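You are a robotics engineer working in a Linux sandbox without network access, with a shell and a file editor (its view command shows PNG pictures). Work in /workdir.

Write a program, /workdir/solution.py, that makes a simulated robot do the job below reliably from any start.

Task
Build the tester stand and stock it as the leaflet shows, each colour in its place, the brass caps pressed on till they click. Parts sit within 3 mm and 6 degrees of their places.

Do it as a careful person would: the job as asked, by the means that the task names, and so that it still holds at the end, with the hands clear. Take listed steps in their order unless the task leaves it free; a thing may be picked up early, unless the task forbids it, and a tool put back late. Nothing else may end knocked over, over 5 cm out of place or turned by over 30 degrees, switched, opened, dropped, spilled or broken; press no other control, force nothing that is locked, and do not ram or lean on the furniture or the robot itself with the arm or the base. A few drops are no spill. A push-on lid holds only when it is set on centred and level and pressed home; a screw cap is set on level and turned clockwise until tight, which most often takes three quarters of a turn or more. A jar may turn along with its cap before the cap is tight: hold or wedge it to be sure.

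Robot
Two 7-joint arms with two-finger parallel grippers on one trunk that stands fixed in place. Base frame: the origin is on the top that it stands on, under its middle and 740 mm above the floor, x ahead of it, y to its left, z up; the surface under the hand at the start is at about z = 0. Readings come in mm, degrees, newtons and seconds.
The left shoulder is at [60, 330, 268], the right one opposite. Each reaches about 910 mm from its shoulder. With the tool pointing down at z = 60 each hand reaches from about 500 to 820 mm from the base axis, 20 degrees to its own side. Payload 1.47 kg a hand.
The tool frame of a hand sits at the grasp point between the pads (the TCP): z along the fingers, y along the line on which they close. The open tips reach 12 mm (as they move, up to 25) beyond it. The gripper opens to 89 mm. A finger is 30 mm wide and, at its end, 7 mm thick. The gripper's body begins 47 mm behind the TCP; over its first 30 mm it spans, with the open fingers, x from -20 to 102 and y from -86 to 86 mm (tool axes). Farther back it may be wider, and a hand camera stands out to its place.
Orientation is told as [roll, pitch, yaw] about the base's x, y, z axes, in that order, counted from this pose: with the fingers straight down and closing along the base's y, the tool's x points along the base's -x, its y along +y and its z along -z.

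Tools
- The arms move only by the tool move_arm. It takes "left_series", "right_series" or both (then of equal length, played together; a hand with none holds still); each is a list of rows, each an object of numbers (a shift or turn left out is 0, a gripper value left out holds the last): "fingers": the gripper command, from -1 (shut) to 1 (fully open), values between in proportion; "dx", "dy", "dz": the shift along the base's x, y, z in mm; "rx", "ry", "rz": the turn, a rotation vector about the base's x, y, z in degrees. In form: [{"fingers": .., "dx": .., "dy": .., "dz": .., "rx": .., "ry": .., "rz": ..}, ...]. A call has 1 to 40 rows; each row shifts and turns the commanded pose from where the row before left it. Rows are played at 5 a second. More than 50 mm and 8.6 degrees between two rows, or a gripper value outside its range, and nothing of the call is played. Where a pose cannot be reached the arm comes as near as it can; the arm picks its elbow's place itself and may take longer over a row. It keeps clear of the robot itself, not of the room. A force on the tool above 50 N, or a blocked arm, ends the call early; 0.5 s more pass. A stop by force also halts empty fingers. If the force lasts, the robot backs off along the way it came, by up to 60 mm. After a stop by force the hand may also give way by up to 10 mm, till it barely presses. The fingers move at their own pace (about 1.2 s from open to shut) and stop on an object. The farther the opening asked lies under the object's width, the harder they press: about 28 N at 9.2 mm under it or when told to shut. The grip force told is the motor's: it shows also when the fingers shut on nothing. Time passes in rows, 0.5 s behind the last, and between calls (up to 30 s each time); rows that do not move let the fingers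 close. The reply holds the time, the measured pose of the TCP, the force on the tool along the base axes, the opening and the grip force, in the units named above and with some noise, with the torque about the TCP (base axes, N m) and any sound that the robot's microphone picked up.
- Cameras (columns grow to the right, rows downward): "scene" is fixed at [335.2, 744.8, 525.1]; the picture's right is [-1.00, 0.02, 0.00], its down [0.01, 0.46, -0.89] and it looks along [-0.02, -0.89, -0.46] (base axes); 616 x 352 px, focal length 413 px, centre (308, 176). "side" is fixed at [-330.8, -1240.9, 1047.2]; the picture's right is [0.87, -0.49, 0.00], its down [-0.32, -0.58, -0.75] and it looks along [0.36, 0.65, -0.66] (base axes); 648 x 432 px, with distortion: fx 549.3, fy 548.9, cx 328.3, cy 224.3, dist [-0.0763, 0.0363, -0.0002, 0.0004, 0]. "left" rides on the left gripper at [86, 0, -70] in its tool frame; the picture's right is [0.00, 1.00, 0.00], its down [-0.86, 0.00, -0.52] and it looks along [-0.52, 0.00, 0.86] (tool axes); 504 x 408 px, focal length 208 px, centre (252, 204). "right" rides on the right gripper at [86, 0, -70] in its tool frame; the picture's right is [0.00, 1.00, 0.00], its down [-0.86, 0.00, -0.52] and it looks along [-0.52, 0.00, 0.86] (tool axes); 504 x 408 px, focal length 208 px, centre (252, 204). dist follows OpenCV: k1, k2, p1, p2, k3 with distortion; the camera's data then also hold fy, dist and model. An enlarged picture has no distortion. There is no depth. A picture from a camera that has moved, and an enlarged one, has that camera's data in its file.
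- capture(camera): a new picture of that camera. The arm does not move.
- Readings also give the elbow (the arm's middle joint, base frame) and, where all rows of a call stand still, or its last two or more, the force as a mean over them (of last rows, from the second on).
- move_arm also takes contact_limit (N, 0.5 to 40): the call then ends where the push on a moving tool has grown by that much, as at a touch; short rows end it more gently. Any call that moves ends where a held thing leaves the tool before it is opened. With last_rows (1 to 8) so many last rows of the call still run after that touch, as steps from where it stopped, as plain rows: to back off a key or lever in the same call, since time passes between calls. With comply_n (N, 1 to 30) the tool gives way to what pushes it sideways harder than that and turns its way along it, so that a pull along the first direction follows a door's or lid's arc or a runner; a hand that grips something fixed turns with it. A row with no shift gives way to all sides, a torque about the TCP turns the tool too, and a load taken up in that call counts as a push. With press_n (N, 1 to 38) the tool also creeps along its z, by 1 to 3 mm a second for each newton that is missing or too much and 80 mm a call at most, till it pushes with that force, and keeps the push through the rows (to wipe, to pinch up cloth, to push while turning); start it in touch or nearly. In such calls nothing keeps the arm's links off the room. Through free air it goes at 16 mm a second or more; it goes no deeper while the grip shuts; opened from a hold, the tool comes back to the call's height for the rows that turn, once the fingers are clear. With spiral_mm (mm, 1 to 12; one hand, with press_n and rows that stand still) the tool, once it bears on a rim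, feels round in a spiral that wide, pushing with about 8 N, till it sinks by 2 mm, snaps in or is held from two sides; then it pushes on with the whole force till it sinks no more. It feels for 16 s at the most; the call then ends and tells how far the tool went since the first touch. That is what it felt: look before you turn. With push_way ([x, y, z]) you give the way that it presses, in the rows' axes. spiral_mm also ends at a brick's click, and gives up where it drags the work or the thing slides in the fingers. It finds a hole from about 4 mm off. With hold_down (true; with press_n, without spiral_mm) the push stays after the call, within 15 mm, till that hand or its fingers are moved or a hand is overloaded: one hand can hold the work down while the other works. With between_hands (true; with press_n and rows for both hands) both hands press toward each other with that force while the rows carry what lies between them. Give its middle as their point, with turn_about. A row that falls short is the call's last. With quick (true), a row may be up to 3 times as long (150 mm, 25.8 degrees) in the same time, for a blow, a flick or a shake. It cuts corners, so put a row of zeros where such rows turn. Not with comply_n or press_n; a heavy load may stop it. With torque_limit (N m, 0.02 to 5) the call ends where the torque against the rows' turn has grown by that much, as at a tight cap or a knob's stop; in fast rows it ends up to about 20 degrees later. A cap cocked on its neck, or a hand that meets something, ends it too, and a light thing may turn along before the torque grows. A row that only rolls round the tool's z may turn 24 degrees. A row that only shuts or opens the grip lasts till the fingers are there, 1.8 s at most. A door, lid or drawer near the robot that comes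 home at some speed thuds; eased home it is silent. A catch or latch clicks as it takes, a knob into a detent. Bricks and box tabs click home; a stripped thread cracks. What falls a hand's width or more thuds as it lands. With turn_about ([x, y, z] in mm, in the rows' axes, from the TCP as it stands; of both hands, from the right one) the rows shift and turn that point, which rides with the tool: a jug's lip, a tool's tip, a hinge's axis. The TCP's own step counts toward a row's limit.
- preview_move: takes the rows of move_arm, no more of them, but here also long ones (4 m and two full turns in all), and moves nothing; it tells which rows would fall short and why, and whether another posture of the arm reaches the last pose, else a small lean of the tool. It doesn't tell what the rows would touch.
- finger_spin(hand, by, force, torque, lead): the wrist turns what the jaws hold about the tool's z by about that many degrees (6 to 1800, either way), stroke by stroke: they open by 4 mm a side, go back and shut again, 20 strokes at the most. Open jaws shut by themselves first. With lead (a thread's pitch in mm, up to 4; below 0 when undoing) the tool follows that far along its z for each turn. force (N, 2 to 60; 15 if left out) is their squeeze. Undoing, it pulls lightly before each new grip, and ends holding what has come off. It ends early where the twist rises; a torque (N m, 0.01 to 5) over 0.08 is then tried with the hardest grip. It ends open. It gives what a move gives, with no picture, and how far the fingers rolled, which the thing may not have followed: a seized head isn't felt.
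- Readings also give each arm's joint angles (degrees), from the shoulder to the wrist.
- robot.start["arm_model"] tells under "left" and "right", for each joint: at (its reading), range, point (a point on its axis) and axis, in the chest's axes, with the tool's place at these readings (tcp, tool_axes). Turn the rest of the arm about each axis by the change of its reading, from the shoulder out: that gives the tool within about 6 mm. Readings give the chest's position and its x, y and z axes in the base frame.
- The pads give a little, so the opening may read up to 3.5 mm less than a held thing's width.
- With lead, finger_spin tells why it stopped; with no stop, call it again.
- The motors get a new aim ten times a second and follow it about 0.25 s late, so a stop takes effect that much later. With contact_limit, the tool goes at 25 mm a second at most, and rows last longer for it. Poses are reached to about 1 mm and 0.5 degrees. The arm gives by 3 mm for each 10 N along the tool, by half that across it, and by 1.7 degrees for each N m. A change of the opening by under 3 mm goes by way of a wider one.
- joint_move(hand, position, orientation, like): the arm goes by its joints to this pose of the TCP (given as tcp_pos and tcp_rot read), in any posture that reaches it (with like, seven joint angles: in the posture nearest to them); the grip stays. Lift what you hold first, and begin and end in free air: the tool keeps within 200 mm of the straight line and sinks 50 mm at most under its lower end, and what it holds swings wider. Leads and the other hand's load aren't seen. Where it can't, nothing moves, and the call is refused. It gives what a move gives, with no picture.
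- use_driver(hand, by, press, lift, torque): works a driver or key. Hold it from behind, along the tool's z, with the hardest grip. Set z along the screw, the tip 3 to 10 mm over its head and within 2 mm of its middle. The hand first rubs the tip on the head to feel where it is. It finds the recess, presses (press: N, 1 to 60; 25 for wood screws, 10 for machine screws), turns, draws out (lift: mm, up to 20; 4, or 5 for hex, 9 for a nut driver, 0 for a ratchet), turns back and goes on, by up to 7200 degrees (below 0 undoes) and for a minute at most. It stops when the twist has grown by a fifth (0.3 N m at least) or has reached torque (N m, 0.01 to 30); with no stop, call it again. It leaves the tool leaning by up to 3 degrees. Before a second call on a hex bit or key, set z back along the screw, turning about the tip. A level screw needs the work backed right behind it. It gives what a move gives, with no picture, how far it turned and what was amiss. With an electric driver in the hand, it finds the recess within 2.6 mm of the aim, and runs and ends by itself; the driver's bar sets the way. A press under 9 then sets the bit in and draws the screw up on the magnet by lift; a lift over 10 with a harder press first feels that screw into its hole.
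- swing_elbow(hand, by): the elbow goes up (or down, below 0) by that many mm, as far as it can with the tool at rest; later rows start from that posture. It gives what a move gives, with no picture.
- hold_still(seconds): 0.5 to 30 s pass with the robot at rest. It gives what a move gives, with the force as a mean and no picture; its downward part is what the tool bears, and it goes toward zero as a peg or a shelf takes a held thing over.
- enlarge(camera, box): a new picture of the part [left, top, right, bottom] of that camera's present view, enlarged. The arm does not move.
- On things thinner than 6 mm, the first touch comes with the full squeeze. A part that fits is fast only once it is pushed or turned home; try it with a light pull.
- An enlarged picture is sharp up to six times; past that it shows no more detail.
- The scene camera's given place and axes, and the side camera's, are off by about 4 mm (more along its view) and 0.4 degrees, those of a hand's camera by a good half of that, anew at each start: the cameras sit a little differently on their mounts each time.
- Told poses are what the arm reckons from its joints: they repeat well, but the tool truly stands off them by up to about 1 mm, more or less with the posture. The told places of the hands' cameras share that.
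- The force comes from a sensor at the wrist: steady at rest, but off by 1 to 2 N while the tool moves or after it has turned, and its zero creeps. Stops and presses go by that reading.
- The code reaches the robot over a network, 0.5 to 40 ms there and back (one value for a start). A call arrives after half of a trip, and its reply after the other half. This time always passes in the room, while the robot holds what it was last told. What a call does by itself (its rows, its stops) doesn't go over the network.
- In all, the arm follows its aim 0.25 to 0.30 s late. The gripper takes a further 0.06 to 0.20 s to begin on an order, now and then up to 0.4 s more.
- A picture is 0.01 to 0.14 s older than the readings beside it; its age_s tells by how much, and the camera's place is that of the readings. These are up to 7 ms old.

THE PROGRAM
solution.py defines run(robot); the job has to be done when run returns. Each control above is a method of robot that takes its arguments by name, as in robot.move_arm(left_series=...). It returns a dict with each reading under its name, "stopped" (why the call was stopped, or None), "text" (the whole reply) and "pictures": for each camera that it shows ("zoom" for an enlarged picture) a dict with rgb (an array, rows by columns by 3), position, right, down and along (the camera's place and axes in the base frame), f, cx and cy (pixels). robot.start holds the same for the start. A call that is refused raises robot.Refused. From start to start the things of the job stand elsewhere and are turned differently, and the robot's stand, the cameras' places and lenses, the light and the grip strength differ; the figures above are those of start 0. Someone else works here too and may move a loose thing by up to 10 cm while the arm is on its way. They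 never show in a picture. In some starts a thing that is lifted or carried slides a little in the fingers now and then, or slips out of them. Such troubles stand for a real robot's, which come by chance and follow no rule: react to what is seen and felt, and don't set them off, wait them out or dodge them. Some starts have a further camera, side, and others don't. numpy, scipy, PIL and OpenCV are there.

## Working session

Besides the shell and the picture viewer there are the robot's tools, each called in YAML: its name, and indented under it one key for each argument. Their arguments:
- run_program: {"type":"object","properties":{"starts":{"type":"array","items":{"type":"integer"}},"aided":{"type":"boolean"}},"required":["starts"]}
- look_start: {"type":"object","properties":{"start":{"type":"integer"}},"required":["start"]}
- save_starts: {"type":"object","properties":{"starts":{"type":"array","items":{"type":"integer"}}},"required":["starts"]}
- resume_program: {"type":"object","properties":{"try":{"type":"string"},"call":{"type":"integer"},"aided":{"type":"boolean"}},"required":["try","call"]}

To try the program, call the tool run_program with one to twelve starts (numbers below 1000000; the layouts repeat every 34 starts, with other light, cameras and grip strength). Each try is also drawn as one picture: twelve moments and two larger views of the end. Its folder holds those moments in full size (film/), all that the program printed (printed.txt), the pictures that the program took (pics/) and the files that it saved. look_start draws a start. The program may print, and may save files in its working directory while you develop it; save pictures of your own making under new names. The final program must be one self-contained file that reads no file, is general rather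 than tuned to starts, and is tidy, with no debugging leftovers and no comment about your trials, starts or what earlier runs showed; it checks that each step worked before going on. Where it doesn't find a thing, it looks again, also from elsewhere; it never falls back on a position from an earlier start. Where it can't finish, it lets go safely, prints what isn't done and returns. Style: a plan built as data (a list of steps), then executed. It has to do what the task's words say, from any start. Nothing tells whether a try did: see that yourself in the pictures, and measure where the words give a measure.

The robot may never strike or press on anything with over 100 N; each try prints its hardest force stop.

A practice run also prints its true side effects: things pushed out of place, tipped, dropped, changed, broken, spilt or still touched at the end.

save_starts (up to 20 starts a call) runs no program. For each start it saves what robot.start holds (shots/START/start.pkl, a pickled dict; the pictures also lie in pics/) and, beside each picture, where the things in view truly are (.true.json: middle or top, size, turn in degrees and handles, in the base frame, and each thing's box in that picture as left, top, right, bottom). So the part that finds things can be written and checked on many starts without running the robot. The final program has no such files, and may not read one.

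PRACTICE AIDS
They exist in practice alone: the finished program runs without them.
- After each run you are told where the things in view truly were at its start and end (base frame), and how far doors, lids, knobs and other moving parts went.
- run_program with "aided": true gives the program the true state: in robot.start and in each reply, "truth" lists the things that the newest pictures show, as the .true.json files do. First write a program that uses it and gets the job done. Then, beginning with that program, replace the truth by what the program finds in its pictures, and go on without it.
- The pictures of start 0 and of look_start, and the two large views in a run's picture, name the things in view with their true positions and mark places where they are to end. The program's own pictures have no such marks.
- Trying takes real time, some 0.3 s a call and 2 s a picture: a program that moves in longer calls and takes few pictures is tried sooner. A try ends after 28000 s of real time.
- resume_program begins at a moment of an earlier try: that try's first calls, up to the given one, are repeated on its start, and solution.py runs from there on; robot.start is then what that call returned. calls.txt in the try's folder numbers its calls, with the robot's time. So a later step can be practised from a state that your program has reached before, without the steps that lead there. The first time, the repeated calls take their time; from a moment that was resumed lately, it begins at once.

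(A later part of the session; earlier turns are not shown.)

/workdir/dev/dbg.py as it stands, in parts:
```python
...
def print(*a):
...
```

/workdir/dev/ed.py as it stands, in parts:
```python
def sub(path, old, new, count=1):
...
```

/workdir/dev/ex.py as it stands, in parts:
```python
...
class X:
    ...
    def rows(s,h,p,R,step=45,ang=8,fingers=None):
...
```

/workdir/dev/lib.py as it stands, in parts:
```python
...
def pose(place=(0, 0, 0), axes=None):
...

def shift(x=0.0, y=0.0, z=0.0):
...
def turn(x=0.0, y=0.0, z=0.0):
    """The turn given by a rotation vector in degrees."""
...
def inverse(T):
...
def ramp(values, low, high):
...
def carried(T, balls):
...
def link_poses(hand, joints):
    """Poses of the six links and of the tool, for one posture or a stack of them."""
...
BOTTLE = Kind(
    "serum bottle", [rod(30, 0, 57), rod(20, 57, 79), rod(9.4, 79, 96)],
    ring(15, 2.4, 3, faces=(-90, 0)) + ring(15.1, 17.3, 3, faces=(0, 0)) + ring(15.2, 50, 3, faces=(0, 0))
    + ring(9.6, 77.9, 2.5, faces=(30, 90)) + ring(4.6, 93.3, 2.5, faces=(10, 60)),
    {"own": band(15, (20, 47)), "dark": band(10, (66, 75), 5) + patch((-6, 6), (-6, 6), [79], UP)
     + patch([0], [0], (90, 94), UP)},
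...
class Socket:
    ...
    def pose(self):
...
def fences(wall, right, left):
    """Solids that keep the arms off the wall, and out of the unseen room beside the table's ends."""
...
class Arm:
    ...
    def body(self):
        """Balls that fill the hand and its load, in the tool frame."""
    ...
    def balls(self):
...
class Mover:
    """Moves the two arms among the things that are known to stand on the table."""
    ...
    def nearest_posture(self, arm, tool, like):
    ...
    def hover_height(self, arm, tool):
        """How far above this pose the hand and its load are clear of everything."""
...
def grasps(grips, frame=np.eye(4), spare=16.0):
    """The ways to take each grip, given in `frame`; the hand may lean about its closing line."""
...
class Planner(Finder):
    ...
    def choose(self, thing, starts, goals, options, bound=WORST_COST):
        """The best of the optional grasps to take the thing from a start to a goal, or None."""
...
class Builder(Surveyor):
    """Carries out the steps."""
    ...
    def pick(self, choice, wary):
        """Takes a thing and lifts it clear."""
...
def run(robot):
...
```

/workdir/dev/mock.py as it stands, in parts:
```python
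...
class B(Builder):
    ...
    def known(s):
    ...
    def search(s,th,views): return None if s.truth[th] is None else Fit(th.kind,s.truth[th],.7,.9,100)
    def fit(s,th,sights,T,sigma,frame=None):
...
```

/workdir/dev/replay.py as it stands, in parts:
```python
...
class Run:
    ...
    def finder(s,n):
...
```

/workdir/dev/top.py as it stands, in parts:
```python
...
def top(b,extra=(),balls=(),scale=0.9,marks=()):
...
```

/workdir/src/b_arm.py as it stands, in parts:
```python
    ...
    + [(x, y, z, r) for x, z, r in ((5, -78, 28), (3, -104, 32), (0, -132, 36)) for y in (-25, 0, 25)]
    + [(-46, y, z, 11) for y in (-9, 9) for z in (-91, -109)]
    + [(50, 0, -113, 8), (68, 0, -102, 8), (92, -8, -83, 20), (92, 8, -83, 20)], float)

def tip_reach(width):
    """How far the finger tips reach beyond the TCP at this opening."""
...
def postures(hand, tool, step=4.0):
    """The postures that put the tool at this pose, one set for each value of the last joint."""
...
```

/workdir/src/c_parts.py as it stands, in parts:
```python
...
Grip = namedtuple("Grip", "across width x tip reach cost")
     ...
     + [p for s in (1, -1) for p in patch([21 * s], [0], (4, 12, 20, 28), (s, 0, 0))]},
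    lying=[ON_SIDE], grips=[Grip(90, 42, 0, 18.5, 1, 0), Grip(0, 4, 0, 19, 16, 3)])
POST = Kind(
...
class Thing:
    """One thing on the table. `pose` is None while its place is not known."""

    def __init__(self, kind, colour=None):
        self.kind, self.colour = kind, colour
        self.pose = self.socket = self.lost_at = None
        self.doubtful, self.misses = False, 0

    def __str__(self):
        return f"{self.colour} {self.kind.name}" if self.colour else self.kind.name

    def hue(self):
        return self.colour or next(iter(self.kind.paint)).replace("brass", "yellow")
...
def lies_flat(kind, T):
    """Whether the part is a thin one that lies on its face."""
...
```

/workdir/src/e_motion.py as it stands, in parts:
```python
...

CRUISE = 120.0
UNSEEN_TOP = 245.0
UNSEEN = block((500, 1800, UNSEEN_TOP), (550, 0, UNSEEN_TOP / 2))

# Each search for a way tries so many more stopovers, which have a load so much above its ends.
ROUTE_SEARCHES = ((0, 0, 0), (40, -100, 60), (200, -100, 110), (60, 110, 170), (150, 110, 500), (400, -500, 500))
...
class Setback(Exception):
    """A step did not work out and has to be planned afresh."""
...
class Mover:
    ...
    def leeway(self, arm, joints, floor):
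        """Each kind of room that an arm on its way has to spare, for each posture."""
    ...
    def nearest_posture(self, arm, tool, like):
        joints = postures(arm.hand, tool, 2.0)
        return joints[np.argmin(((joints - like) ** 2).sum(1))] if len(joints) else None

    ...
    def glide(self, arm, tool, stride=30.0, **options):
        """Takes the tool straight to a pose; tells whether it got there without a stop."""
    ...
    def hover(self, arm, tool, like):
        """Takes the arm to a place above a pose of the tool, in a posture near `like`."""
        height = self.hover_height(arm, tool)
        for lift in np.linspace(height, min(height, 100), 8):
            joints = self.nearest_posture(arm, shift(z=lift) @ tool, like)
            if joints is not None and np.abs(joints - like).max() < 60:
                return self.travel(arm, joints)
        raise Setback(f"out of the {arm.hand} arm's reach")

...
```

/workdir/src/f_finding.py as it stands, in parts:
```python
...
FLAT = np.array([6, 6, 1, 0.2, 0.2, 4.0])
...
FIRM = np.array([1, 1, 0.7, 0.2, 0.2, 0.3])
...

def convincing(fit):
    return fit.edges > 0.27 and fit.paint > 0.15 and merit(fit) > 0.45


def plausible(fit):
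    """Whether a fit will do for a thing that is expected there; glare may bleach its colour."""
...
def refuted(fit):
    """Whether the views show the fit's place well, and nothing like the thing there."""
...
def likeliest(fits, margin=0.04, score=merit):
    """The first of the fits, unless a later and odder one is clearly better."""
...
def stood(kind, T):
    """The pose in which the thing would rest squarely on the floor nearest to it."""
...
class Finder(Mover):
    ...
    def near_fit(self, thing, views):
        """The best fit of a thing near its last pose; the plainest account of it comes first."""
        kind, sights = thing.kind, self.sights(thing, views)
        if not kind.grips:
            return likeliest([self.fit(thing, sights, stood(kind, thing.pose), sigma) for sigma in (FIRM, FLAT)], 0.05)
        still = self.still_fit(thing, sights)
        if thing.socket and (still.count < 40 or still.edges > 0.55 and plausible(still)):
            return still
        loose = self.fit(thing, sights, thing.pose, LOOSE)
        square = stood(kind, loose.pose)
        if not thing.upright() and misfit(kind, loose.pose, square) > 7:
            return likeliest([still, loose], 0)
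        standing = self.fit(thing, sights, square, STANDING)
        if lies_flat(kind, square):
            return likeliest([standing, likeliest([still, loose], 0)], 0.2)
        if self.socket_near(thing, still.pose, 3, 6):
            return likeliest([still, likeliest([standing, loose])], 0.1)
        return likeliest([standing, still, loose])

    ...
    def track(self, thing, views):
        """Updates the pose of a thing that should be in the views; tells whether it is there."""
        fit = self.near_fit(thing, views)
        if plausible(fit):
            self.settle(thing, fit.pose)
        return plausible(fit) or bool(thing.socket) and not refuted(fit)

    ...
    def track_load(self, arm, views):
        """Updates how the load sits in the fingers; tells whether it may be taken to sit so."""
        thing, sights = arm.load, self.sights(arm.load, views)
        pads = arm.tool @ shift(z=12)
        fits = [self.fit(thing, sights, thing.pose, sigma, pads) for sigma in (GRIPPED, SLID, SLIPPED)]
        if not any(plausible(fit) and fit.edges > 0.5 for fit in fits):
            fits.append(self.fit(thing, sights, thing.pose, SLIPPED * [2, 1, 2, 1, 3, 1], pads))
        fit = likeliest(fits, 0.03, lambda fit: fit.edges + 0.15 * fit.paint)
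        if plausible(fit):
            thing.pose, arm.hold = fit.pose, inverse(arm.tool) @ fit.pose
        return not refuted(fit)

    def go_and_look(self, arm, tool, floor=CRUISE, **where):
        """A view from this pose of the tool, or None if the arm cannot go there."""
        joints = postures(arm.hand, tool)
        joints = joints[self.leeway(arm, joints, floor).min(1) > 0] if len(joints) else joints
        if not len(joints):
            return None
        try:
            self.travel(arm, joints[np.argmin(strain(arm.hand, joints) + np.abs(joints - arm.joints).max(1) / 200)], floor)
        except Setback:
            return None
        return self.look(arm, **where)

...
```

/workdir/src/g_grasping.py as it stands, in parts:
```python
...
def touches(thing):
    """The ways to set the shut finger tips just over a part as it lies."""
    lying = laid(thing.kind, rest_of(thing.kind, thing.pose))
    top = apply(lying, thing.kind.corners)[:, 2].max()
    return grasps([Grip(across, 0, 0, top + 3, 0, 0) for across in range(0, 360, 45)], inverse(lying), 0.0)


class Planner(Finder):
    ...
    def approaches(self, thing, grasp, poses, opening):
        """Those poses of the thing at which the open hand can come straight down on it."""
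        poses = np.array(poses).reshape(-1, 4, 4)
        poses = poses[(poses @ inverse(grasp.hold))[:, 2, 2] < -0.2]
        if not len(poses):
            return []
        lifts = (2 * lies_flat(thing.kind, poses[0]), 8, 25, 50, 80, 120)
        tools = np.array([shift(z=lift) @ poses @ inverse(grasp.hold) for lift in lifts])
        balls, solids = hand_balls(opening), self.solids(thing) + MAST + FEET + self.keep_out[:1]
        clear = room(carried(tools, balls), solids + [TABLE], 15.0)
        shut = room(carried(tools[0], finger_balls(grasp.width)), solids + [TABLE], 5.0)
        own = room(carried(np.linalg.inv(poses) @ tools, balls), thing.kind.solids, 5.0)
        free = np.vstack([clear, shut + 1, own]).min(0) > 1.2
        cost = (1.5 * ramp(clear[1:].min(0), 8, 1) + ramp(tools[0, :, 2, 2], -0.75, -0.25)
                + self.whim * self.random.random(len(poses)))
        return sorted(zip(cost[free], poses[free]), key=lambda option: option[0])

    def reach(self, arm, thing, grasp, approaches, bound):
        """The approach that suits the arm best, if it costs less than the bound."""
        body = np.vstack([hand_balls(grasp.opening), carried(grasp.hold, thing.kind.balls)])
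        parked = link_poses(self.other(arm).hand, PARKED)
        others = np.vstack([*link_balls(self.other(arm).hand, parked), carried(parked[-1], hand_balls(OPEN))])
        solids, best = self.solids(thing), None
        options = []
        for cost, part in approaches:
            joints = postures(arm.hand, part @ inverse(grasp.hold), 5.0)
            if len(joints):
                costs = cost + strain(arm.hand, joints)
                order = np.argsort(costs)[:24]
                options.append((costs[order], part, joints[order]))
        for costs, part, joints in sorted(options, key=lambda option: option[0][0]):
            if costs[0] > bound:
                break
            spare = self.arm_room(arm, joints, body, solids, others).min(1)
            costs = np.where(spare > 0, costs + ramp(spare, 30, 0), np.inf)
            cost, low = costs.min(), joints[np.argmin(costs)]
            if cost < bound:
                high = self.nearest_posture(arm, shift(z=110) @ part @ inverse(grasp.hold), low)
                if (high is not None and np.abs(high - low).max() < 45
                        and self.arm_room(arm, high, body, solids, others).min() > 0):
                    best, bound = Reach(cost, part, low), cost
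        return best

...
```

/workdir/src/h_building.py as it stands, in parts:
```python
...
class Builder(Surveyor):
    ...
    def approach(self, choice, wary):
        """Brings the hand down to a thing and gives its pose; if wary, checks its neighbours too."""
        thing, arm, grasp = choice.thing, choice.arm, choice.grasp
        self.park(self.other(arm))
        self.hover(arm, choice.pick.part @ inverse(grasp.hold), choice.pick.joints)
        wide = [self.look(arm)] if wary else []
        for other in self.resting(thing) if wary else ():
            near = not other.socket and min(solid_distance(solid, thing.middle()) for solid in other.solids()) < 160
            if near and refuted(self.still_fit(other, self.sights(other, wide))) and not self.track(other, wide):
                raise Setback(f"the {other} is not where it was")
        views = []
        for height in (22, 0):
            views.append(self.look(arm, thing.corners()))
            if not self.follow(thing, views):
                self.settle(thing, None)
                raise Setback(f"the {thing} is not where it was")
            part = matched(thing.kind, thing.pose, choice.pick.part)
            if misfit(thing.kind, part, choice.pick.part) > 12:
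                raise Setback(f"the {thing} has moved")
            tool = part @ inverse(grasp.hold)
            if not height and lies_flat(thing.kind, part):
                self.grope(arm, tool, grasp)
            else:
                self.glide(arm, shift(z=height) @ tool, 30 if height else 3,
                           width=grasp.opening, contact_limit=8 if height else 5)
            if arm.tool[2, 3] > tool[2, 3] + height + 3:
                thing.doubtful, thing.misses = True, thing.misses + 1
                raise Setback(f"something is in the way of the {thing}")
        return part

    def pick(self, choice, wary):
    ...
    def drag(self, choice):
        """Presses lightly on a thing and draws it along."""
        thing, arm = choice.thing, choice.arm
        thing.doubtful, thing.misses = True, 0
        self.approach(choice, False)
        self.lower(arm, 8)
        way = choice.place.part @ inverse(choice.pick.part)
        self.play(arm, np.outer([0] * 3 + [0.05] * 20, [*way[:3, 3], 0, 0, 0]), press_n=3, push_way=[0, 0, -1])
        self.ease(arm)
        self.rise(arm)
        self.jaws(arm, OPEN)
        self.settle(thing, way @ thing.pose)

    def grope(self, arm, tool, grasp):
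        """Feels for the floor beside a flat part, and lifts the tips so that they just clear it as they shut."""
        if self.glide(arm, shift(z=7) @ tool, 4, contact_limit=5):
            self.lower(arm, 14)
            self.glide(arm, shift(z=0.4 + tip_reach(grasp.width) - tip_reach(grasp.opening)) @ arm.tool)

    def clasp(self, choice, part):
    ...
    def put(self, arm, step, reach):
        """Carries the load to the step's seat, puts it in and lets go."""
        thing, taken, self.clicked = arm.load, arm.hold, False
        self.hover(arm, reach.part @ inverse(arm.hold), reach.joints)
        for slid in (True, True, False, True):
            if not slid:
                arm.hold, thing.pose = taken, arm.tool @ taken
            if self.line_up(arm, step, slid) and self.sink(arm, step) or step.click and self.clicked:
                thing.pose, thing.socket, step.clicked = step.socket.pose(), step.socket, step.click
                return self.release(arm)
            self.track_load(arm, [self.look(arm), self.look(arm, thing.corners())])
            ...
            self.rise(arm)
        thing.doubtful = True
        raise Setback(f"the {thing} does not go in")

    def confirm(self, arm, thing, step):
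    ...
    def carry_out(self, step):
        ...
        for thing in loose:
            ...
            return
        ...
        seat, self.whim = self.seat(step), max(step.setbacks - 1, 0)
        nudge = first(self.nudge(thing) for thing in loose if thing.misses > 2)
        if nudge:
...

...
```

View /workdir/m.png

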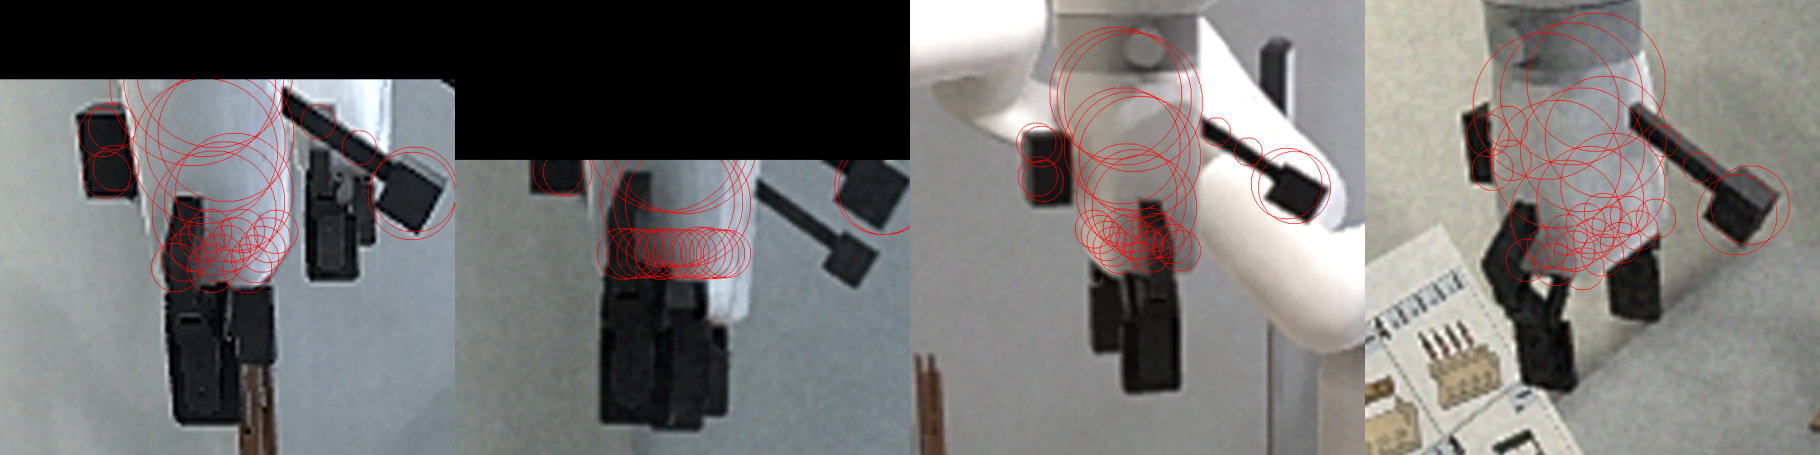

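```bash
cd /workdir && f(){ echo "== $1"; awk -v a=$2 -v b=$3 '$1>=a && $1<=b' runs/031_start$1/log.txt | grep -E "PICK|##|DRAG|EXAMINED|play|TEXT|swing|REFUSED" | cut -c1-185; }; f 51 143 152; f 40 390 398; f 40 409 417;  f 40 429 438; f 50 538 546; f 50 557 567; f 46 658 669; f 41 333 341
```

```text
== 51
 143  250   play r 3 [  0.4  -0.3 -78.2  -0.   -0.    0. ] w45.6 F [0.1 0.2 0.2] err [ 0.6 -0.3  0.1  0.   0.  -0.1] moved [  0.7  -0.4 -78.5] 
 145  253   play r 8 [  0.1  -0.  -21.9   0.   -0.    0. ] w45.6 F [-0.1  0.1 -0.1] err [-0.  -0.3  0.4 -0.1  0.1 -0.1] moved [ -0.5   0.  -21.6] 
 146  254   play r 1 [0. 0. 0. 0. 0. 0.] w29.7 F [0.  0.1 0.1] err [-0.  -0.3  0.6 -0.1  0.1 -0.1] moved [0.  0.  0.2] 
 147  256   play r 8 [  0.   0. 130.   0.   0.   0.] w29.7 F [-0.3 -0.3 -1.2] err [ 0.1 -0.3  0.6 -0.1  0.1 -0.1] moved [  0.1   0.  130. ] 
 147  256 ## pink serum bottle at -31 mm: out of the right arm's reach
 148  262   swing r [63, -44, 3, 158, -1, 72, 155] [ 160. -129.  189.] dq 4
 151  268   play r 5 [  -0.2   -0.3 -121.8   -0.1   -0.1    0.2] w29.7 F [ 0.  -0.2 -0.7] err [-0.  -0.  -0.   0.1  0.1  0.1] moved [  -0.5   -0.5 -122. ] 
 152  271   play r 10 [  0.   0. -10.   0.   0.   0.] w29.7 F [-0.2 -0.2  0.5] err [0. 0. 0. 0. 0. 0.] moved [ 0.2  0.3 -8.1] stopped in row 10 (right hand): the force on the tool chang
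== 40
 390  767   swing r [-10, -29, 3, 141, 1, 100, -6] [ 241. -350.  242.] dq 1
 391  771   swing r [-67, -8, 14, 142, 27, 85, -156] [ 280. -450.  156.] dq 1
 394  776   play r 3 [  0.2  -0.3 -78.    0.    0.   -0.1] w19.9 F [ 0.2 -0.1 -0.1] err [ 0.1 -0.   0.2  0.1  0.3  0.2] moved [  0.2   0.1 -77.9] 
 396  778   play r 8 [ -0.    0.  -22.   -0.   -0.    0.1] w19.9 F [-0.4  0.2 -0.1] err [ 0.5  0.2  0.1 -0.   0.3  0.2] moved [  0.4   0.3 -22.1] 
 397  780   play r 1 [0. 0. 0. 0. 0. 0.] w3.9 F [-0.6  0.  -0.1] err [ 0.6  0.   0.2 -0.   0.3  0.2] moved [ 0.1 -0.2  0.1] 
 398  782 ## yellow name plate at +93 mm: the yellow name plate slipped out of the fingers
== 40
 409  804 EXAMINED yellow name plate ([280.0, -438.0, 26.0], 0)
 409  804 PICK yellow name plate [ 280. -438.   26.] tilt 0 right 6.7 w4 lean 45 to [ 197. -320.   27.] tilt 0
 410  810   swing r [-31, -35, 3, 147, 3, 72, 2] [ 314. -452.  234.] dq 0
 411  814   swing r [-58, -7, 5, 143, 26, 83, -156] [ 280. -449.  147.] dq 6
 413  818   play r 3 [ -0.   -0.6 -68.6   0.    0.   -0.1] w20.3 F [-0.1  0.4  0.1] err [-0.   0.1 -0.3  0.1 -0.  -0.2] moved [ -0.3  -0.9 -69.3] 
 415  821   play r 8 [ -0.   -0.1 -22.    0.   -0.    0. ] w20.3 F [ 0.  -0.2  0. ] err [-0.  -0.2  0.7  0.1 -0.  -0.2] moved [  0.   -0.4 -21. ] 
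 416  823   play r 1 [0. 0. 0. 0. 0. 0.] w3.9 F [0.  1.  0.4] err [ 0.2  0.6  0.6  0.1 -0.  -0. ] moved [ 0.2  0.8 -0.1] 
 417  825 ## yellow name plate at +93 mm: the yellow name plate slipped out of the fingers
== 40
 429  846 EXAMINED yellow name plate ([280.0, -438.0, 26.0], 0)
 429  846 PICK yellow name plate [ 280. -438.   26.] tilt 0 right 7.2 w4 lean 45 to [ 197. -320.   27.] tilt 0
 430  852   swing r [-37, -30, 4, 147, 7, 72, -25] [ 302. -462.  203.] dq 2
 431  856   swing r [-56, -7, 3, 143, 26, 83, -156] [ 281. -450.  147.] dq 7
 433  859   play r 3 [ -0.4  -0.5 -68.4   0.   -0.   -0.2] w19.5 F [-0.1  0.3  0. ] err [ 0.3  0.2  0.   0.1 -0.   0.4] moved [ -0.3   0.2 -69. ] 
 435  862   play r 8 [  0.1  -0.  -22.    0.    0.    0. ] w19.5 F [0.2 0.  0.5] err [ 0.3 -0.3  0.8 -0.  -0.   0.3] moved [  0.1  -0.5 -21.2] 
 436  863   play r 1 [0. 0. 0. 0. 0. 0.] w3.9 F [0.1 0.2 0.3] err [ 0.3 -0.2  0.6 -0.  -0.   0.3] moved [ 0.   0.1 -0.2] 
 437  866   play r 8 [  0.   0. 120.   0.   0.   0.] w3.9 F [-0.3  0.2  0.1] err [ 0.3 -0.5  0.5 -0.  -0.   0.3] moved [  0.   -0.3 119.9] 
 438  866 REFUSED joint_move it found no way there; nothing moved
== 50
 538 1048   swing l [-16, 0, 20, 64, -5, 96, -64] [542. 325. 574.] dq 10
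 539 1050   swing l [-32, -10, 2, 65, 1, 80, -1] [463. 563. 705.] dq 2
 540 1054   swing r [-3, 32, 8, 97, 38, 95, -142] [ 477. -132.  156.] dq 2
 543 1060   play r 4 [   0.1    1.7 -107.8   -0.     0.     0.6] w38.9 F [ 0.   0.4 -0.1] err [-0.2 -0.4 -0.3  0.1  0.  -0.1] moved [   0.     0.9 -108. ] 
 545 1064   play r 11 [ -0.4  -0.  -30.5   7.7   7.7  -0. ] w38.9 F [-0.8 -0.3  2. ] err [0. 0. 0. 0. 0. 0.] moved [  0.8   0.2 -25.3] stopped in row 11 (right hand): the force on the t
 545 1064 ## brass cap at +110 mm: something is in the way of the brass cap
 546 1066   play r 8 [  0.   0. 130.   0.   0.   0.] w38.9 F [-0.3 -0.5 -0.2] err [-1.3  0.4  0.2  0.2  0.1 -0.1] moved [ -1.3   0.4 130.2] 
== 50
 557 1085 EXAMINED brass cap ([459.0, -114.0, 12.0], 90)
 557 1085 PICK brass cap [ 459. -114.   12.] tilt 90 right 1.6 w23.2 lean -30 to [ 345. -196.  228.] tilt 0
 558 1090   swing r [29, 7, -9, 103, 8, 81, 20] [ 484. -138.  256.] dq 4
 559 1094   swing r [-3, 34, 9, 96, 37, 95, -142] [ 478. -131.  147.] dq 0
 561 1099   play r 4 [  0.   -0.8 -98.4  -0.    0.   -1.2] w39.5 F [0.2 0.  0.3] err [ 0.1  0.1 -0.3 -0.   0.   0.3] moved [ -0.1  -0.5 -99.1] 
 563 1102   play r 8 [  0.1   0.  -22.1  -0.   -0.    0.1] w39.5 F [ 0.   0.4 -0.2] err [ 0.2 -0.3 -0.2 -0.   0.   0.1] moved [  0.1  -0.4 -22.1] 
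 564 1103   play r 1 [0. 0. 0. 0. 0. 0.] w22.7 F [0.  0.4 0.3] err [ 0.2 -0.3 -0.   0.   0.1  0.2] moved [0.  0.  0.2] 
 565 1106   play r 8 [  0.   0. 130.   0.   0.   0.] w22.7 F [-0.2  0.3 -0.8] err [-0.3 -0.2 -0.2 -0.   0.   0.1] moved [ -0.5   0.1 129.8] 
 566 1112   swing r [2, -39, -1, 143, 30, 77, 84] [ 344. -210.  303.] dq 0
== 46
 658 1168 EXAMINED brass cap ([111.0, 232.0, 7.0], 0)
 658 1168 DRAG brass cap [111. 232.   7.] 1.7 [ -0. -40.   0.]
 659 1175   swing l [31, -34, -1, 163, 12, 87, 16] [136. 228. 145.] dq 1
 661 1179   play l 3 [  0.6   0.1 -78.1  -0.   -0.    0.2] w0.0 F [-0.3 -0.2 -0.3] err [-0.6 -0.1  0.3  0.2  0.1 -0.2] moved [  0.    0.  -77.9] 
 663 1182   play l 8 [  0.4  -0.  -21.6   0.    0.    0.1] w0.0 F [ 0.1  0.3 -0.1] err [-0.7  0.3  0.1  0.2  0.   0.2] moved [  0.3   0.4 -21.8] 
 664 1184   play l 8 [ 0.  0. -8.  0.  0.  0.] w0.0 F [-0.2  0.1  0.1] err [-0.6  0.2  0.2  0.2  0.   0.2] moved [ 0.1 -0.1 -7.9] 
 665 1190   play l 23 [  0. -40.   0.   0.   0.   0.] w0.0 F [ 0.1 -0.1  0.2] err [0. 0. 0. 0. 0. 0.] moved [  0.  -40.4  -8.6] 
 667 1193   play l 8 [  0.   0. 130.   0.   0.   0.] w0.0 F [ 0.1  0.2 -0.3] err [-0.4 -0.1  0.  -0.1 -0.1  0.1] moved [ -0.4  -0.1 130. ] 
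 668 1195   play l 1 [0. 0. 0. 0. 0. 0.] w88.8 F [ 0.   0.2 -0.2] err [-0.3 -0.3 -0.1 -0.1  0.   0.1] moved [ 0.1 -0.2 -0.1] 
 669 1198   swing l [-13, -27, -10, 89, 3, 94, -4] [381. 468. 588.] dq 0
== 41
 333  652   swing r [-10, -35, -1, 118, -13, 80, -36] [ 396. -444.  449.] dq 0
 334  654   swing r [8, -27, 13, 156, -25, 64, -56] [ 331. -327.  157.] dq 1
 337  659   play r 3 [  0.   -0.2 -77.9   0.   -0.    0.1] w19.5 F [-0.1 -0.1  0.2] err [-0.6 -0.  -0.   0.1  0.2 -0.1] moved [ -1.3  -0.3 -78.4] 
 339  662   play r 8 [ -0.2   0.  -22.2  -0.    0.1   0. ] w19.5 F [ 0.  -0.1  0.1] err [ 0.7 -0.5  0.1  0.1  0.1 -0.1] moved [  1.1  -0.5 -22. ] 
 340  664   play r 1 [0. 0. 0. 0. 0. 0.] w3.9 F [0.  0.1 0. ] err [ 0.6 -0.5  0.1  0.1  0.1 -0.1] moved [-0.1  0.   0. ] 
 341  667 ## purple name plate at -93 mm: the purple name plate slipped out of the fingers
```

```bash
cd /workdir && python3 - <<'E'
import glob,re,collections
n=collections.Counter(); s=collections.Counter(); rows=[]
for f in sorted(glob.glob('runs/0[23]*/log.txt')):
    cur=None; forced=False; plays=0
    for l in open(f):
        m=re.search(r'PICK (?:\w+ )?(cheek|shelf|bottle|jar|plate|post|sign|cap|serum bottle|cream jar|name plate) .*?tilt (\d+) \w+ [\d.]+ w([\d.]+) lean (-?\d+)',l)
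        if m: cur=(m[1].split()[-1],m[3],abs(int(m[4]))>=30); n[cur]+=1; forced=False; c0=int(l.split()[0]); sw=0; closed=False
        if 'DROP' in l: forced=True
        if cur and ' swing ' in l and closed: sw+=1
        if cur and re.search(r'play . 1 \[0\. 0\. 0\. 0\. 0\. 0\.\]',l): closed=True
        if 'slipped' in l and not forced and cur: s[cur]+=1; rows.append((f.split('/')[1],cur,sw))
for k in sorted(n): print(k,n[k],s[k])
print(rows)
E
cd dev; cat mock.py t16.py | head -120
```

```text
('bottle', '30', False) 135 2
('bottle', '30', True) 25 1
('cap', '23.2', False) 77 3
('cap', '23.2', True) 34 0
('cheek', '12', False) 1 0
('cheek', '12', True) 1 0
('cheek', '50', False) 78 0
('cheek', '50', True) 8 0
('cheek', '80', False) 1 0
('jar', '40', False) 113 0
('jar', '40', True) 31 2
('plate', '34', False) 2 0
('plate', '4', False) 10 0
('plate', '4', True) 20 3
('plate', '42', False) 110 0
('plate', '42', True) 13 0
('post', '16', False) 67 1
('shelf', '20', False) 1 0
('shelf', '20', True) 1 0
('shelf', '50', False) 44 2
('shelf', '50', True) 1 0
('sign', '4', False) 38 0
('sign', '4', True) 1 0
('sign', '52', False) 16 0
('sign', '52', True) 2 0
[('022_start15', ('cap', '23.2', False), 0), ('024_start10', ('shelf', '50', False), 0), ('024_start10', ('post', '16', False), 0), ('024_start10', ('cap', '23.2', False), 0), ('024_start7', ('cap', '23.2', False), 0), ('024_start8', ('bottle', '30', False), 0), ('024_start8', ('jar', '40', True), 0), ('025_start2', ('shelf', '50', False), 0), ('025_start7', ('bottle', '30', True), 0), ('031_start40', ('bottle', '30', False), 0), ('031_start40', ('plate', '4', True), 0), ('031_start40', ('plate', '4', True), 0), ('031_start41', ('plate', '4', True), 0), ('031_start42', ('jar', '40', True), 2)]
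"""Truth-based stand-in for the robot and the vision: tests planning and flow."""
import sys,pickle,time,glob; sys.path[:0]=['/workdir/dev','/workdir']
import lib
from lib import *
np.set_printoptions(suppress=True,precision=1,linewidth=200)
K={k.name:k for k in (LEAFLET,BASE,RACK,BOARD,CHEEK,POST,SIGN,PLATE,SHELF,BOTTLE,JAR,CAP)}
class Mock:
    class Refused(Exception): pass
    def __init__(s,n):
        s.start=pickle.load(open(f'/workdir/shots/{n}/start.pkl','rb')); s.st=dict(s.start); s.st['stopped']=None; s.st['text']=''; s.n=0; s.b=None; s.expect=0; s.drop=None
    def set(s,h,q,text=''):
        T=link_poses(h,q)[-1]
        s.st[h+'_tcp_pos']=T[:3,3].tolist(); s.st[h+'_tcp_rot']=Rotation.from_matrix((T@DOWN)[:3,:3]).as_euler('xyz',degrees=True).tolist(); s.st[h+'_joint angles']=list(q); s.n+=1
        if s.b and s.b.arms[h].load:
            a=s.b.arms[h]; s.b.truth[a.load]=T@a.hold
            if s.drop and s.drop(a): s.st[h+'_width']=0
        return dict(s.st,text=text)
    def joint_move(s,hand,position,orientation,like): return s.set(hand,np.array(like))
    def capture(s,camera): s.n+=1; return dict(pictures={camera:s.start['pictures'][camera]})
    def enlarge(s,camera,box): s.n+=1; return dict(pictures={'zoom':s.start['pictures'][camera]})
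    def move_arm(s,left_series=None,right_series=None,**o):
        h='left' if left_series else 'right'; q=np.array(s.st[h+'_joint angles']); T=link_poses(h,q)[-1]
        rows=left_series or right_series; assert len(rows)<=40
        for r in rows:
            d=np.array([r.get(k,0) for k in('dx','dy','dz','rx','ry','rz')]); assert np.linalg.norm(d[:3])<=50 and np.linalg.norm(d[3:])<=8.6
            T=pose(T[:3,3]+d[:3],(turn(*d[3:])@T)[:3,:3])
            if 'fingers' in r: s.st[h+'_width']=max((r['fingers']+1)/2*OPEN,s.expect if r['fingers']==-1 else 0)
        if np.abs([[r.get(k,0) for k in('dx','dy','dz','rx','ry','rz')] for r in rows]).max()>0:
            Q=postures(h,T,0.5)
            if len(Q): q=Q[np.argmin(((Q-q)**2).sum(1))]
            else: print('UNREACHABLE')
        return s.set(h,q,'heard: snap' if 'press_n' in o else '')
def world(n): return [(K[k],c,T) for k,c,T,*_ in pickle.load(open(f'/workdir/dev/world{n}.pkl','rb'))]
class B(Builder):
    verbose=False
    def __init__(s,n):
        r=Mock(n); super().__init__(r); r.b=s; s.truth={}; s.moves=[]; W=world(n)
        for t in s.things:
            k=[i for i,w in enumerate(W) if w[0] is t.kind and w[1]==t.colour][0]; s.truth[t]=W.pop(k)[2]
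    def known(s):
        for t in s.things: s.settle(t,s.truth[t])
        sides=[t.middle()[1] for t in s.resting()]; s.keep_out=fences(s.things[1].pose[0,3]+238,min(sides)-120,max(sides)+120)
        steps=leaflet_steps(COLOURS)
        for st,so in zip(steps,s.seats): st.socket=so
        return steps
    def look(s,arm,*a,**k): s.robot.n+=1; return View(arm.wide,arm,[])
    def sights(s,*a): return []
    def search(s,th,views): return None if s.truth[th] is None else Fit(th.kind,s.truth[th],.7,.9,100)
    def fit(s,th,sights,T,sigma,frame=None):
        W=s.truth[th]
        if W is not None and misfit(th.kind,T,W)<3*sigma[:3].max()+1.5: return Fit(th.kind,matched(th.kind,W,T),.7,.9,100)
        return Fit(th.kind,T,.1,.1,100)
    def calibrate(s,*a): pass
    def read_leaflet(s,*a): return COLOURS
    def pick(s,ch,wary):
        s.robot.expect=ch.grasp.width; th=ch.thing
        s.moves.append('%s %s%.1f w%g t%d>%d'%(th,ch.arm.hand[0],ch.cost,ch.grasp.width,angle(th.pose[:3,2],UP),angle(ch.place.part[:3,2],UP)))
        if s.verbose: print(s.moves[-1])
        super().pick(ch,wary)
    def drag(s,ch):
        s.robot.expect=0; s.moves.append('DRAG %.1f %s'%(ch.cost,(ch.place.part[:3,3]-ch.pick.part[:3,3]).round()))
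        super().drag(ch); T=ch.thing.pose; th=ch.thing; th.pose=None
        P=np.vstack([th.kind.strokes.mean(1)])
        while s.sinking(th,apply(shift(z=-1)@T,P))<0.3: T=shift(z=-1)@T
        th.pose=s.truth[th]=T
    def tried(s,th,views,T): return s.fit(th,[],T,LOOSE/3)
    def clasp(s,ch,part):
        s.robot.expect=ch.grasp.width; return super().clasp(ch,part)
    def hand_over(s,a,b):
        s.moves.append('HAND %.1f %.1f'%(a.place.cost,b.pick.cost)); super().hand_over(a,b)
    def scatter(s,th,at,rng,spread=45,rest=None):
        """a random resting pose on the table, the board, the rack or the base, near `at`"""
        sides=[np.eye(4),turn(180,0,0),turn(90,0,0),turn(0,90,0)]
        P={CHEEK:[.1,0,.8,.1],SHELF:[.7,.15,.15,0],BOTTLE:[.1,0,.9,0],JAR:[.35,.25,.4,0],PLATE:[0,0,1,0],POST:[0,0,1,0],SIGN:[0,0,1,0],CAP:[.4,.35,.25,0]}[th.kind]
        rest=sides[rng.choice(4,p=P) if rest is None else rest]
        for i in range(3000):
            p=np.r_[at[:2]+rng.normal(size=2)*(spread+i/20),0]; fl=[]
            for o in s.things[:4]:
                if o.kind is not LEAFLET and (np.abs(apply(inverse(s.truth[o]),p))[:2]<o.kind.corners.max(0)[:2]).all(): p[2]=o.kind.solids[0].half[2]*2
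            T=pose(p)@turn(z=rng.uniform(0,360))@laid(th.kind,rest)
            sol=[x for o in s.things if o is not th and s.truth[o] is not None for x in placed(s.truth[o],o.kind.solids)]+MAST+FEET+[rod(100,0,300)._replace(pose=shift(*SHOULDER[h][:2],150)) for h in HANDS]
            if room(carried(shift(z=.6)@T,th.kind.balls),sol)>0.3: return T
if __name__=='__main__':
    for a in sys.argv[1:]:
        n,seed=map(int,a.split(':')); b=B(n); rng=np.random.default_rng(seed); t=time.process_time(); out=[]
        def drop(arm):
            if seed and rng.random()<0.012:
                b.truth[arm.load]=b.scatter(arm.load,arm.tool[:3,3],rng); return True
        b.robot.drop=drop; lib.Builder=lambda r:b; lib.print=lambda *x: out.append(' '.join(map(str,x)))
        lib.run(b.robot); print(a,b.robot.n,'calls %.0fs'%(time.process_time()-t),len(b.moves),'moves',out,flush=True)
"""planning after random drops"""
from top import *
import collections
N=int(sys.argv[1]); seed=int(sys.argv[2]); ks=list(map(int,sys.argv[3:])); rng=np.random.default_rng(seed); res=collections.defaultdict(list); fails=[]
lib.print=lambda *a: None
for i in range(N):
    n=rng.choice([0,2,3,7,8,10,11,12,13,14]); k=ks[i%len(ks)]; b,steps=upto(n,k); st=steps[k]
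    th=[t for t in b.suited(st) if t.socket not in b.seats][0]; s=rng.random()
    at=th.middle()*s+(1-s)*st.socket.pose()[:3,3]; T=b.scatter(th,at,rng); b.truth[th]=T; b.settle(th,T)
    for o in b.suited(st):
        if o is not th and o.socket not in b.seats: o.colour='spare'
    t=time.process_time(); err=[]
    for tr in range(5):
        try: b.carry_out(st)
        except Setback as e:
            err.append(str(e)); b.recover(None)
            if 'no way' in str(e): break
        if st not in b.undone(steps): break
    ok=st not in b.undone(steps); res[st.kind.name,round(angle(T[:3,2],UP)),round(abs(T[2,0]))].append(len(b.moves) if ok else 'X')
    if not ok or err: print(n,k,'ok' if ok else 'FAIL',apply(T,th.kind.middle).round(),T[:3,2].round(1),b.moves,err,'%.0fs'%(time.process_time()-t),flush=True)
    if not ok: fails.append((n,k,T))
for k in sorted(res): print(k,res[k])
pickle.dump(fails,open(f'/tmp/fails{seed}.pkl','wb'))
```

```bash
cd /workdir && awk '$1>=136 && $1<=143' runs/031_start51/log.txt | grep -v "  fit" | cut -c1-170; cd dev; cat top.py; cat > t23.py <<'E'
from replay import *
R=Run('031_start51'); n=max(k for k in R.L if k<=145); l=R.L[n]
b=Builder.__new__(Builder); f=R.finder(n); b.__dict__.update(f.__dict__); b.whim=0
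for h,a in b.arms.items(): a.joints=l['joints'][h]; a.tool=link_poses(h,a.joints)[-1]; a.width=46
b.keep_out=fences(b.things[1].pose[0,3]+238,-700,500)
th=[t for t in b.things if str(t)=='pink serum bottle'][0]; seat=b.things[0].pose@shift(-31,26,75)
ch=b.choose(th,[th.pose],[seat],grasps(BOTTLE.grips)); arm=ch.arm; print(ch.cost,arm.hand,ch.pick.joints,ch.place.joints)
arm.load,arm.hold,arm.width=th,ch.grasp.hold,30
tool=ch.place.part@inverse(arm.hold); print('height',b.hover_height(arm,tool))
for dx in (0,.3,-.3):
  for lift in (0,50,60,70,80,90,100,110): print(lift,b.nearest_posture(arm,shift(z=lift)@tool@turn(x=dx),ch.place.joints),end=' ')
  print()
E
python3 t23.py
```

```text
 136  240   play r 1 [0. 0. 0. 0. 0. 0.] w37.5 F [-0.1 -0.2  0.1] err [0.1 0.1 0.1 0.  0.  0. ] moved [0.1 0.1 0.1] 
 137  242   play r 7 [  0.   0. 100.   0.   0.   0.] w37.5 F [0.3 0.  0. ] err [-0.1 -0.1  0.7  0.   0.   0. ] moved [ -0.2  -0.2 100.6] 
 139  242 PICK pink serum bottle [141. 140.  48.] tilt 0 right 0.4 w30 lean 8 to [ 465. -182.  123.] tilt 0
 140  246   swing r [80, 7, -3, 120, 10, 55, -108] [145. 140. 159.] dq 4
 143  250   play r 3 [  0.4  -0.3 -78.2  -0.   -0.    0. ] w45.6 F [0.1 0.2 0.2] err [ 0.6 -0.3  0.1  0.   0.  -0.1] moved [  0.7  -0.4 -78.5] 
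"""Top view drawing of a builder's world."""
from mock import *
import cv2
def top(b,extra=(),balls=(),scale=0.9,marks=()):
    H,W=int(820*scale),int(1560*scale); im=np.full((H,W,3),235,np.uint8)
    def px(p): p=np.asarray(p); return np.stack([(700-p[...,1])*scale,(760-p[...,0])*scale],-1).round().astype(np.int32)
    C=dict(purple=(200,60,130),pink=(170,130,250),green=(60,160,60),yellow=(0,210,240))
    items=[(s,(90,90,90)) for s in MAST[:2]+FEET]+[(s,C.get(t.colour) or ((120,170,210) if not t.kind.grips else (0,140,200) if t.kind is CAP else (40,80,140))) for t in b.things if t.pose is not None for s in t.solids()]+[(s,(0,0,255)) for s in extra]
    for s,c in sorted(items,key=lambda i:i[0].pose[2,3]):
        P=apply(s.pose,s.half*(np.vstack([spokes(12)+UP,spokes(12)-UP]) if s.round else lattice(*[(-1,1)]*3)))
        h=cv2.convexHull(px(P)); cv2.fillConvexPoly(im,h,c); cv2.polylines(im,[h],True,(0,0,0),1)
    for B_ in balls:
        for x in B_: cv2.circle(im,tuple(px(x[:3]).tolist()),int(x[3]*scale),(255,0,0),1)
    for m in marks: cv2.drawMarker(im,tuple(px(m).tolist()),(0,0,255),0,8)
    return im
def upto(n,k):
    b=B(n); steps=b.known()
    for st in steps[:k]:
        th=[t for t in b.suited(st) if t.socket not in b.seats][0]; b.truth[th]=st.socket.pose(); b.settle(th,b.truth[th]); st.clicked=st.click
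    b.undone(steps)
    for h,a in b.arms.items(): a.joints=PARKED.copy(); a.tool=a.aim=link_poses(h,PARKED)[-1]; b.robot.set(h,PARKED)
    return b,steps
if __name__=='__main__':
    ims=[]
    for n,k in ((2,18),(3,3),(8,7)):
        b,steps=upto(n,k); th=b.suited(steps[k])[0] if n!=3 else b.suited(steps[4])[0]
        ims.append(top(b,marks=b.clear_spots(th),scale=.5)); print(n,th,th.middle(),th.pose[:3,2],len(b.usable(th)),b.base.pose[:3,3],heading(b.base.pose[:3,0]))
    cv2.imwrite('/workdir/m.png',np.vstack(ims))
0.42204539742076247 right [  75.6   17.7    1.7  124.9   11.5   39.5 -110. ] [  12.7    4.5    4.6  127.2    6.4   54.2 -140. ]
height 60.0
0 [  12.7    4.5    4.6  127.2    6.4   54.2 -140. ] 50 [  80.8    0.8  -63.9  123.2    7.    62.4 -140. ] 60 [ -52.3   -0.9   69.1  122.2    7.1   64.1 -140. ] 70 [ -31.9   -1.4   48.6  121.2    7.2   65.7 -140. ] 80 [ -23.5   -2.    40.1  120.2    7.3   67.3 -140. ] 90 [  41.6   -2.2  -24.3  119.1    5.    68.7 -138. ] 100 [  33.9   -2.6  -16.7  117.9    5.1   70.4 -138. ] 110 [  28.4   -2.9  -11.3  116.7    5.2   72.  -138. ] 
0 [  16.3    4.6    1.1  127.     6.5   54.5 -140. ] 50 [ -53.7    1.5   71.2  123.     4.5   62.5 -138. ] 60 [ -63.9   -1.1   80.7  122.     7.1   64.3 -140. ] 70 [ -42.1   -1.5   58.8  121.     7.2   66.  -140. ] 80 [  49.7   -1.6  -32.4  120.     4.9   67.4 -138. ] 90 [  37.7   -2.   -20.4  118.9    5.    69.  -138. ] 100 [  30.1   -2.4  -12.9  117.7    5.1   70.6 -138. ] 110 [  24.7   -2.7   -7.6  116.5    5.2   72.3 -138. ] 
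0 [   9.     4.4    8.3  127.4    6.4   53.9 -140. ] 50 [  83.8    0.5  -66.9  123.4    7.    62.1 -140. ] 60 [ -35.8   -0.8   52.5  122.5    7.1   63.8 -140. ] 70 [ -20.6   -1.4   37.2  121.5    7.2   65.4 -140. ] 80 [ -15.4   -2.    31.9  120.4    7.3   67.1 -140. ] 90 [ -13.2   -2.5   29.6  119.3    7.4   68.7 -140. ] 100 [ -12.2   -3.    28.5  118.1    7.5   70.4 -140. ] 110 [  31.5   -3.1  -14.4  116.9    5.2   71.7 -138. ] 
```

```bash
cd /workdir/dev && python3 - <<'E'
from ed import sub
sub('src/b_arm.py','''    + [(-46, y, z, 11) for y in (-9, 9) for z in (-91, -109)]
''','''    + [(-44, 0, -96, 18)] + [(-57, y, z, 8) for y in (-15, 0, 15) for z in (-84, -99, -114)]
''')
sub('src/c_parts.py','Grip(0, 4, 0, 19, 16, 3)','Grip(0, 4, 0, 17.5, 16, 3)')
sub('src/c_parts.py','''        self.doubtful, self.misses = False, 0''','''        self.doubtful, self.misses = False, []''')
sub('src/c_parts.py','''    """One thing on the table. `pose` is None while its place is not known."""''','''    """One thing on the table.

    `pose` is None while its place is not known; `misses` are the tool's poses in vain tries to take it.
    """''')
sub('src/e_motion.py','postures(arm.hand, tool, 2.0)','postures(arm.hand, tool, 1.0)')
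sub('src/e_motion.py','''        height = self.hover_height(arm, tool)
        for lift in np.linspace(height, min(height, 100), 8):''','''        for lift in np.linspace(self.hover_height(arm, tool), HOVER, 8):''')
sub('src/e_motion.py','CRUISE = 120.0\n','CRUISE = 120.0\nHOVER = 110.0\n')
sub('src/g_grasping.py','shift(z=110) @ part','shift(z=HOVER) @ part')
sub('src/f_finding.py','''            return likeliest([self.fit(thing, sights, stood(kind, thing.pose), sigma) for sigma in (FIRM, FLAT)], 0.05)''',
'''            fits = [self.fit(thing, sights, stood(kind, thing.pose), sigma) for sigma in (FIRM, FLAT)]
            return likeliest(fits, 0.05, sharpness)''')
sub('src/f_finding.py','''def convincing(fit):''','''def sharpness(fit):
    """How good a fit is, where it is not in doubt which thing is seen."""
    return fit.edges + 0.15 * fit.paint


def convincing(fit):''')
sub('src/f_finding.py','likeliest(fits, 0.03, lambda fit: fit.edges + 0.15 * fit.paint)','likeliest(fits, 0.03, sharpness)')
sub('src/f_finding.py','''        return plausible(fit) or bool(thing.socket) and not refuted(fit)''','''        return plausible(fit) or (bool(thing.socket) or not thing.kind.grips) and not refuted(fit)''')
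sub('src/f_finding.py','''        joints = joints[self.leeway(arm, joints, floor).min(1) > 0] if len(joints) else joints
''','''        joints = joints[(self.leeway(arm, joints, floor) > AT_EASE).all(1)] if len(joints) else joints
''')
sub('src/e_motion.py','''# Each search for a way''','''# Leeway to things, mast, own arm and other arm, of the hand and below it, that makes a posture easy.
AT_EASE = (0, 0, 25, 0, 0, 0)

# Each search for a way''')
sub('src/g_grasping.py','Grip(across, 0, 0, top + 3, 0, 0)','Grip(across, 0, 0, top + 3, 27, 0)')
sub('src/g_grasping.py','''                + self.whim * self.random.random(len(poses)))
''','''                + self.whim * self.random.random(len(poses))
                + sum(3 * ramp(np.linalg.norm((tools[0] - miss) * [1, 1, 1, 0.02], axis=(1, 2)), 1.2, 0.5)
                      for miss in thing.misses))
''')
sub('src/h_building.py','''            if not height and lies_flat(thing.kind, part):
                self.grope(arm, tool, grasp)
            else:
                self.glide(arm, shift(z=height) @ tool, 30 if height else 3,
                           width=grasp.opening, contact_limit=8 if height else 5)
            if arm.tool[2, 3] > tool[2, 3] + height + 3:
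                thing.doubtful, thing.misses = True, thing.misses + 1
                raise Setback(f"something is in the way of the {thing}")
''','''            if not height and lies_flat(thing.kind, part):
                free = self.grope(arm, tool, grasp)
            else:
                free = self.glide(arm, shift(z=height) @ tool, 30 if height else 3,
                                  width=grasp.opening, contact_limit=8 if height else 5)
            if arm.tool[2, 3] > tool[2, 3] + height + 3:
                thing.doubtful = not free
                thing.misses.append(tool)
                raise Setback(f"the hand does not get down to the {thing}")
''')
sub('src/h_building.py','''            thing.doubtful, thing.misses = True, thing.misses + 1
            raise Setback(f"the jaws missed the {thing}")''','''            thing.doubtful = True
            thing.misses.append(choice.arm.tool)
            raise Setback(f"the jaws missed the {thing}")''')
sub('src/h_building.py','''        thing.doubtful, thing.misses = True, 0
        self.approach(choice, False)
''','''        thing.misses.clear()
        self.approach(choice, False)
        thing.doubtful = True
''')
sub('src/h_building.py','if thing.misses > 2)','if len(thing.misses) > 2)')
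sub('src/h_building.py','''            self.glide(arm, shift(z=0.4 + tip_reach(grasp.width) - tip_reach(grasp.opening)) @ arm.tool)
''','''            self.glide(arm, shift(z=0.4 + tip_reach(grasp.width) - tip_reach(grasp.opening)) @ arm.tool)
''')
sub('src/h_building.py','''            if not height and lies_flat(thing.kind, part):
                free = self.grope(arm, tool, grasp)
            else:
''','''            free = False
            if not height and lies_flat(thing.kind, part):
                self.grope(arm, tool, grasp)
            else:
''')
E
cd /workdir && ./build.sh dev/dbg.py && cd dev && ls world*.pkl && (timeout 560 python3 mock.py 0:0 2:0 3:0 7:0 8:0 > /tmp/m1.out 2>&1 & timeout 560 python3 mock.py 10:0 11:0 12:0 13:0 14:0 > /tmp/m2.out 2>&1; wait; cat /tmp/m1.out /tmp/m2.out | cut -c1-300)
```

```text
world0.pkl
world10.pkl
world11.pkl
world12.pkl
world13.pkl
world14.pkl
world2.pkl
world3.pkl
world7.pkl
world8.pkl
0:0 500 calls 9s 20 moves ['The stand is built and stocked.']
2:0 511 calls 13s 20 moves ['The stand is built and stocked.']
3:0 532 calls 35s 22 moves ['purple cream jar at -93 mm: no free way for the right arm', 'purple cream jar at -93 mm: no free way for the right arm', 'The stand is built and stocked.']
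7:0 507 calls 14s 20 moves ['The stand is built and stocked.']
8:0 515 calls 10s 20 moves ['The stand is built and stocked.']
10:0 555 calls 14s 21 moves ['The stand is built and stocked.']
11:0 526 calls 12s 20 moves ['The stand is built and stocked.']
12:0 508 calls 8s 20 moves ['The stand is built and stocked.']
13:0 512 calls 9s 20 moves ['The stand is built and stocked.']
14:0 529 calls 12s 20 moves ['The stand is built and stocked.']
```

```bash
cd /workdir/dev && cat > t24.py <<'E'
from top import *
n=int(sys.argv[1]); b=B(n); b.verbose=True
old=Mover.route
def route(s,arm,goal,floor):
    try: return old(s,arm,goal,floor)
    except Setback:
        print('FAIL',arm.hand,arm.joints.round(),goal.round(),arm.tool[:3,3],link_poses(arm.hand,goal)[-1][:3,3],arm.load)
        print(s.leeway(arm,np.linspace(arm.joints,goal,9),floor).round())
        print(link_poses(arm.hand,np.linspace(arm.joints,goal,9))[-1][:,:3,3].round())
        pickle.dump((arm.hand,arm.joints,goal),open('/tmp/rf.pkl','wb'))
        cv2.imwrite('/workdir/m.png',top(s,balls=[arm.balls(),carried(link_poses(arm.hand,goal)[-1],arm.body())])); sys.exit()
Mover.route=route; lib.Builder=lambda r:b
lib.run(b.robot)
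E
python3 t24.py 3 | tail -24
```

```text
purple serum bottle l1.6 w30 t0>0
pink serum bottle l4.0 w30 t89>0
green serum bottle l0.4 w30 t0>0
yellow serum bottle l0.7 w30 t0>0
purple cream jar r1.7 w40 t1>0
FAIL right [-30. -10.   0.  65.   0.  80.   0.] [ 84.  11.  17. 117. -24.  56. -75.] [ 462.9 -562.6  704.7] [ 27.5 166.2 156.4] None
[[ 40.  45. 175. 393.  30. 560.]
 [ 40.  45. 178. 393.  30. 491.]
 [ 40.  45. 183. 394.  28. 419.]
 [ 40.  45. 183. 398.  30. 347.]
 [ 40.  45. 183. 390.  30. 276.]
 [ 40.  45. 183. 228.  30. 206.]
 [ 40.  45. 183.  49.  30. 137.]
 [ 40.  45. 184. -42.  30.  72.]
 [ 40.  34. 179.   4.  30.  12.]]
[[ 463. -563.  705.]
 [ 546. -458.  640.]
 [ 591. -326.  572.]
 [ 589. -180.  501.]
 [ 538.  -41.  429.]
 [ 443.   75.  357.]
 [ 315.  154.  287.]
 [ 170.  185.  220.]
 [  27.  166.  156.]]
```

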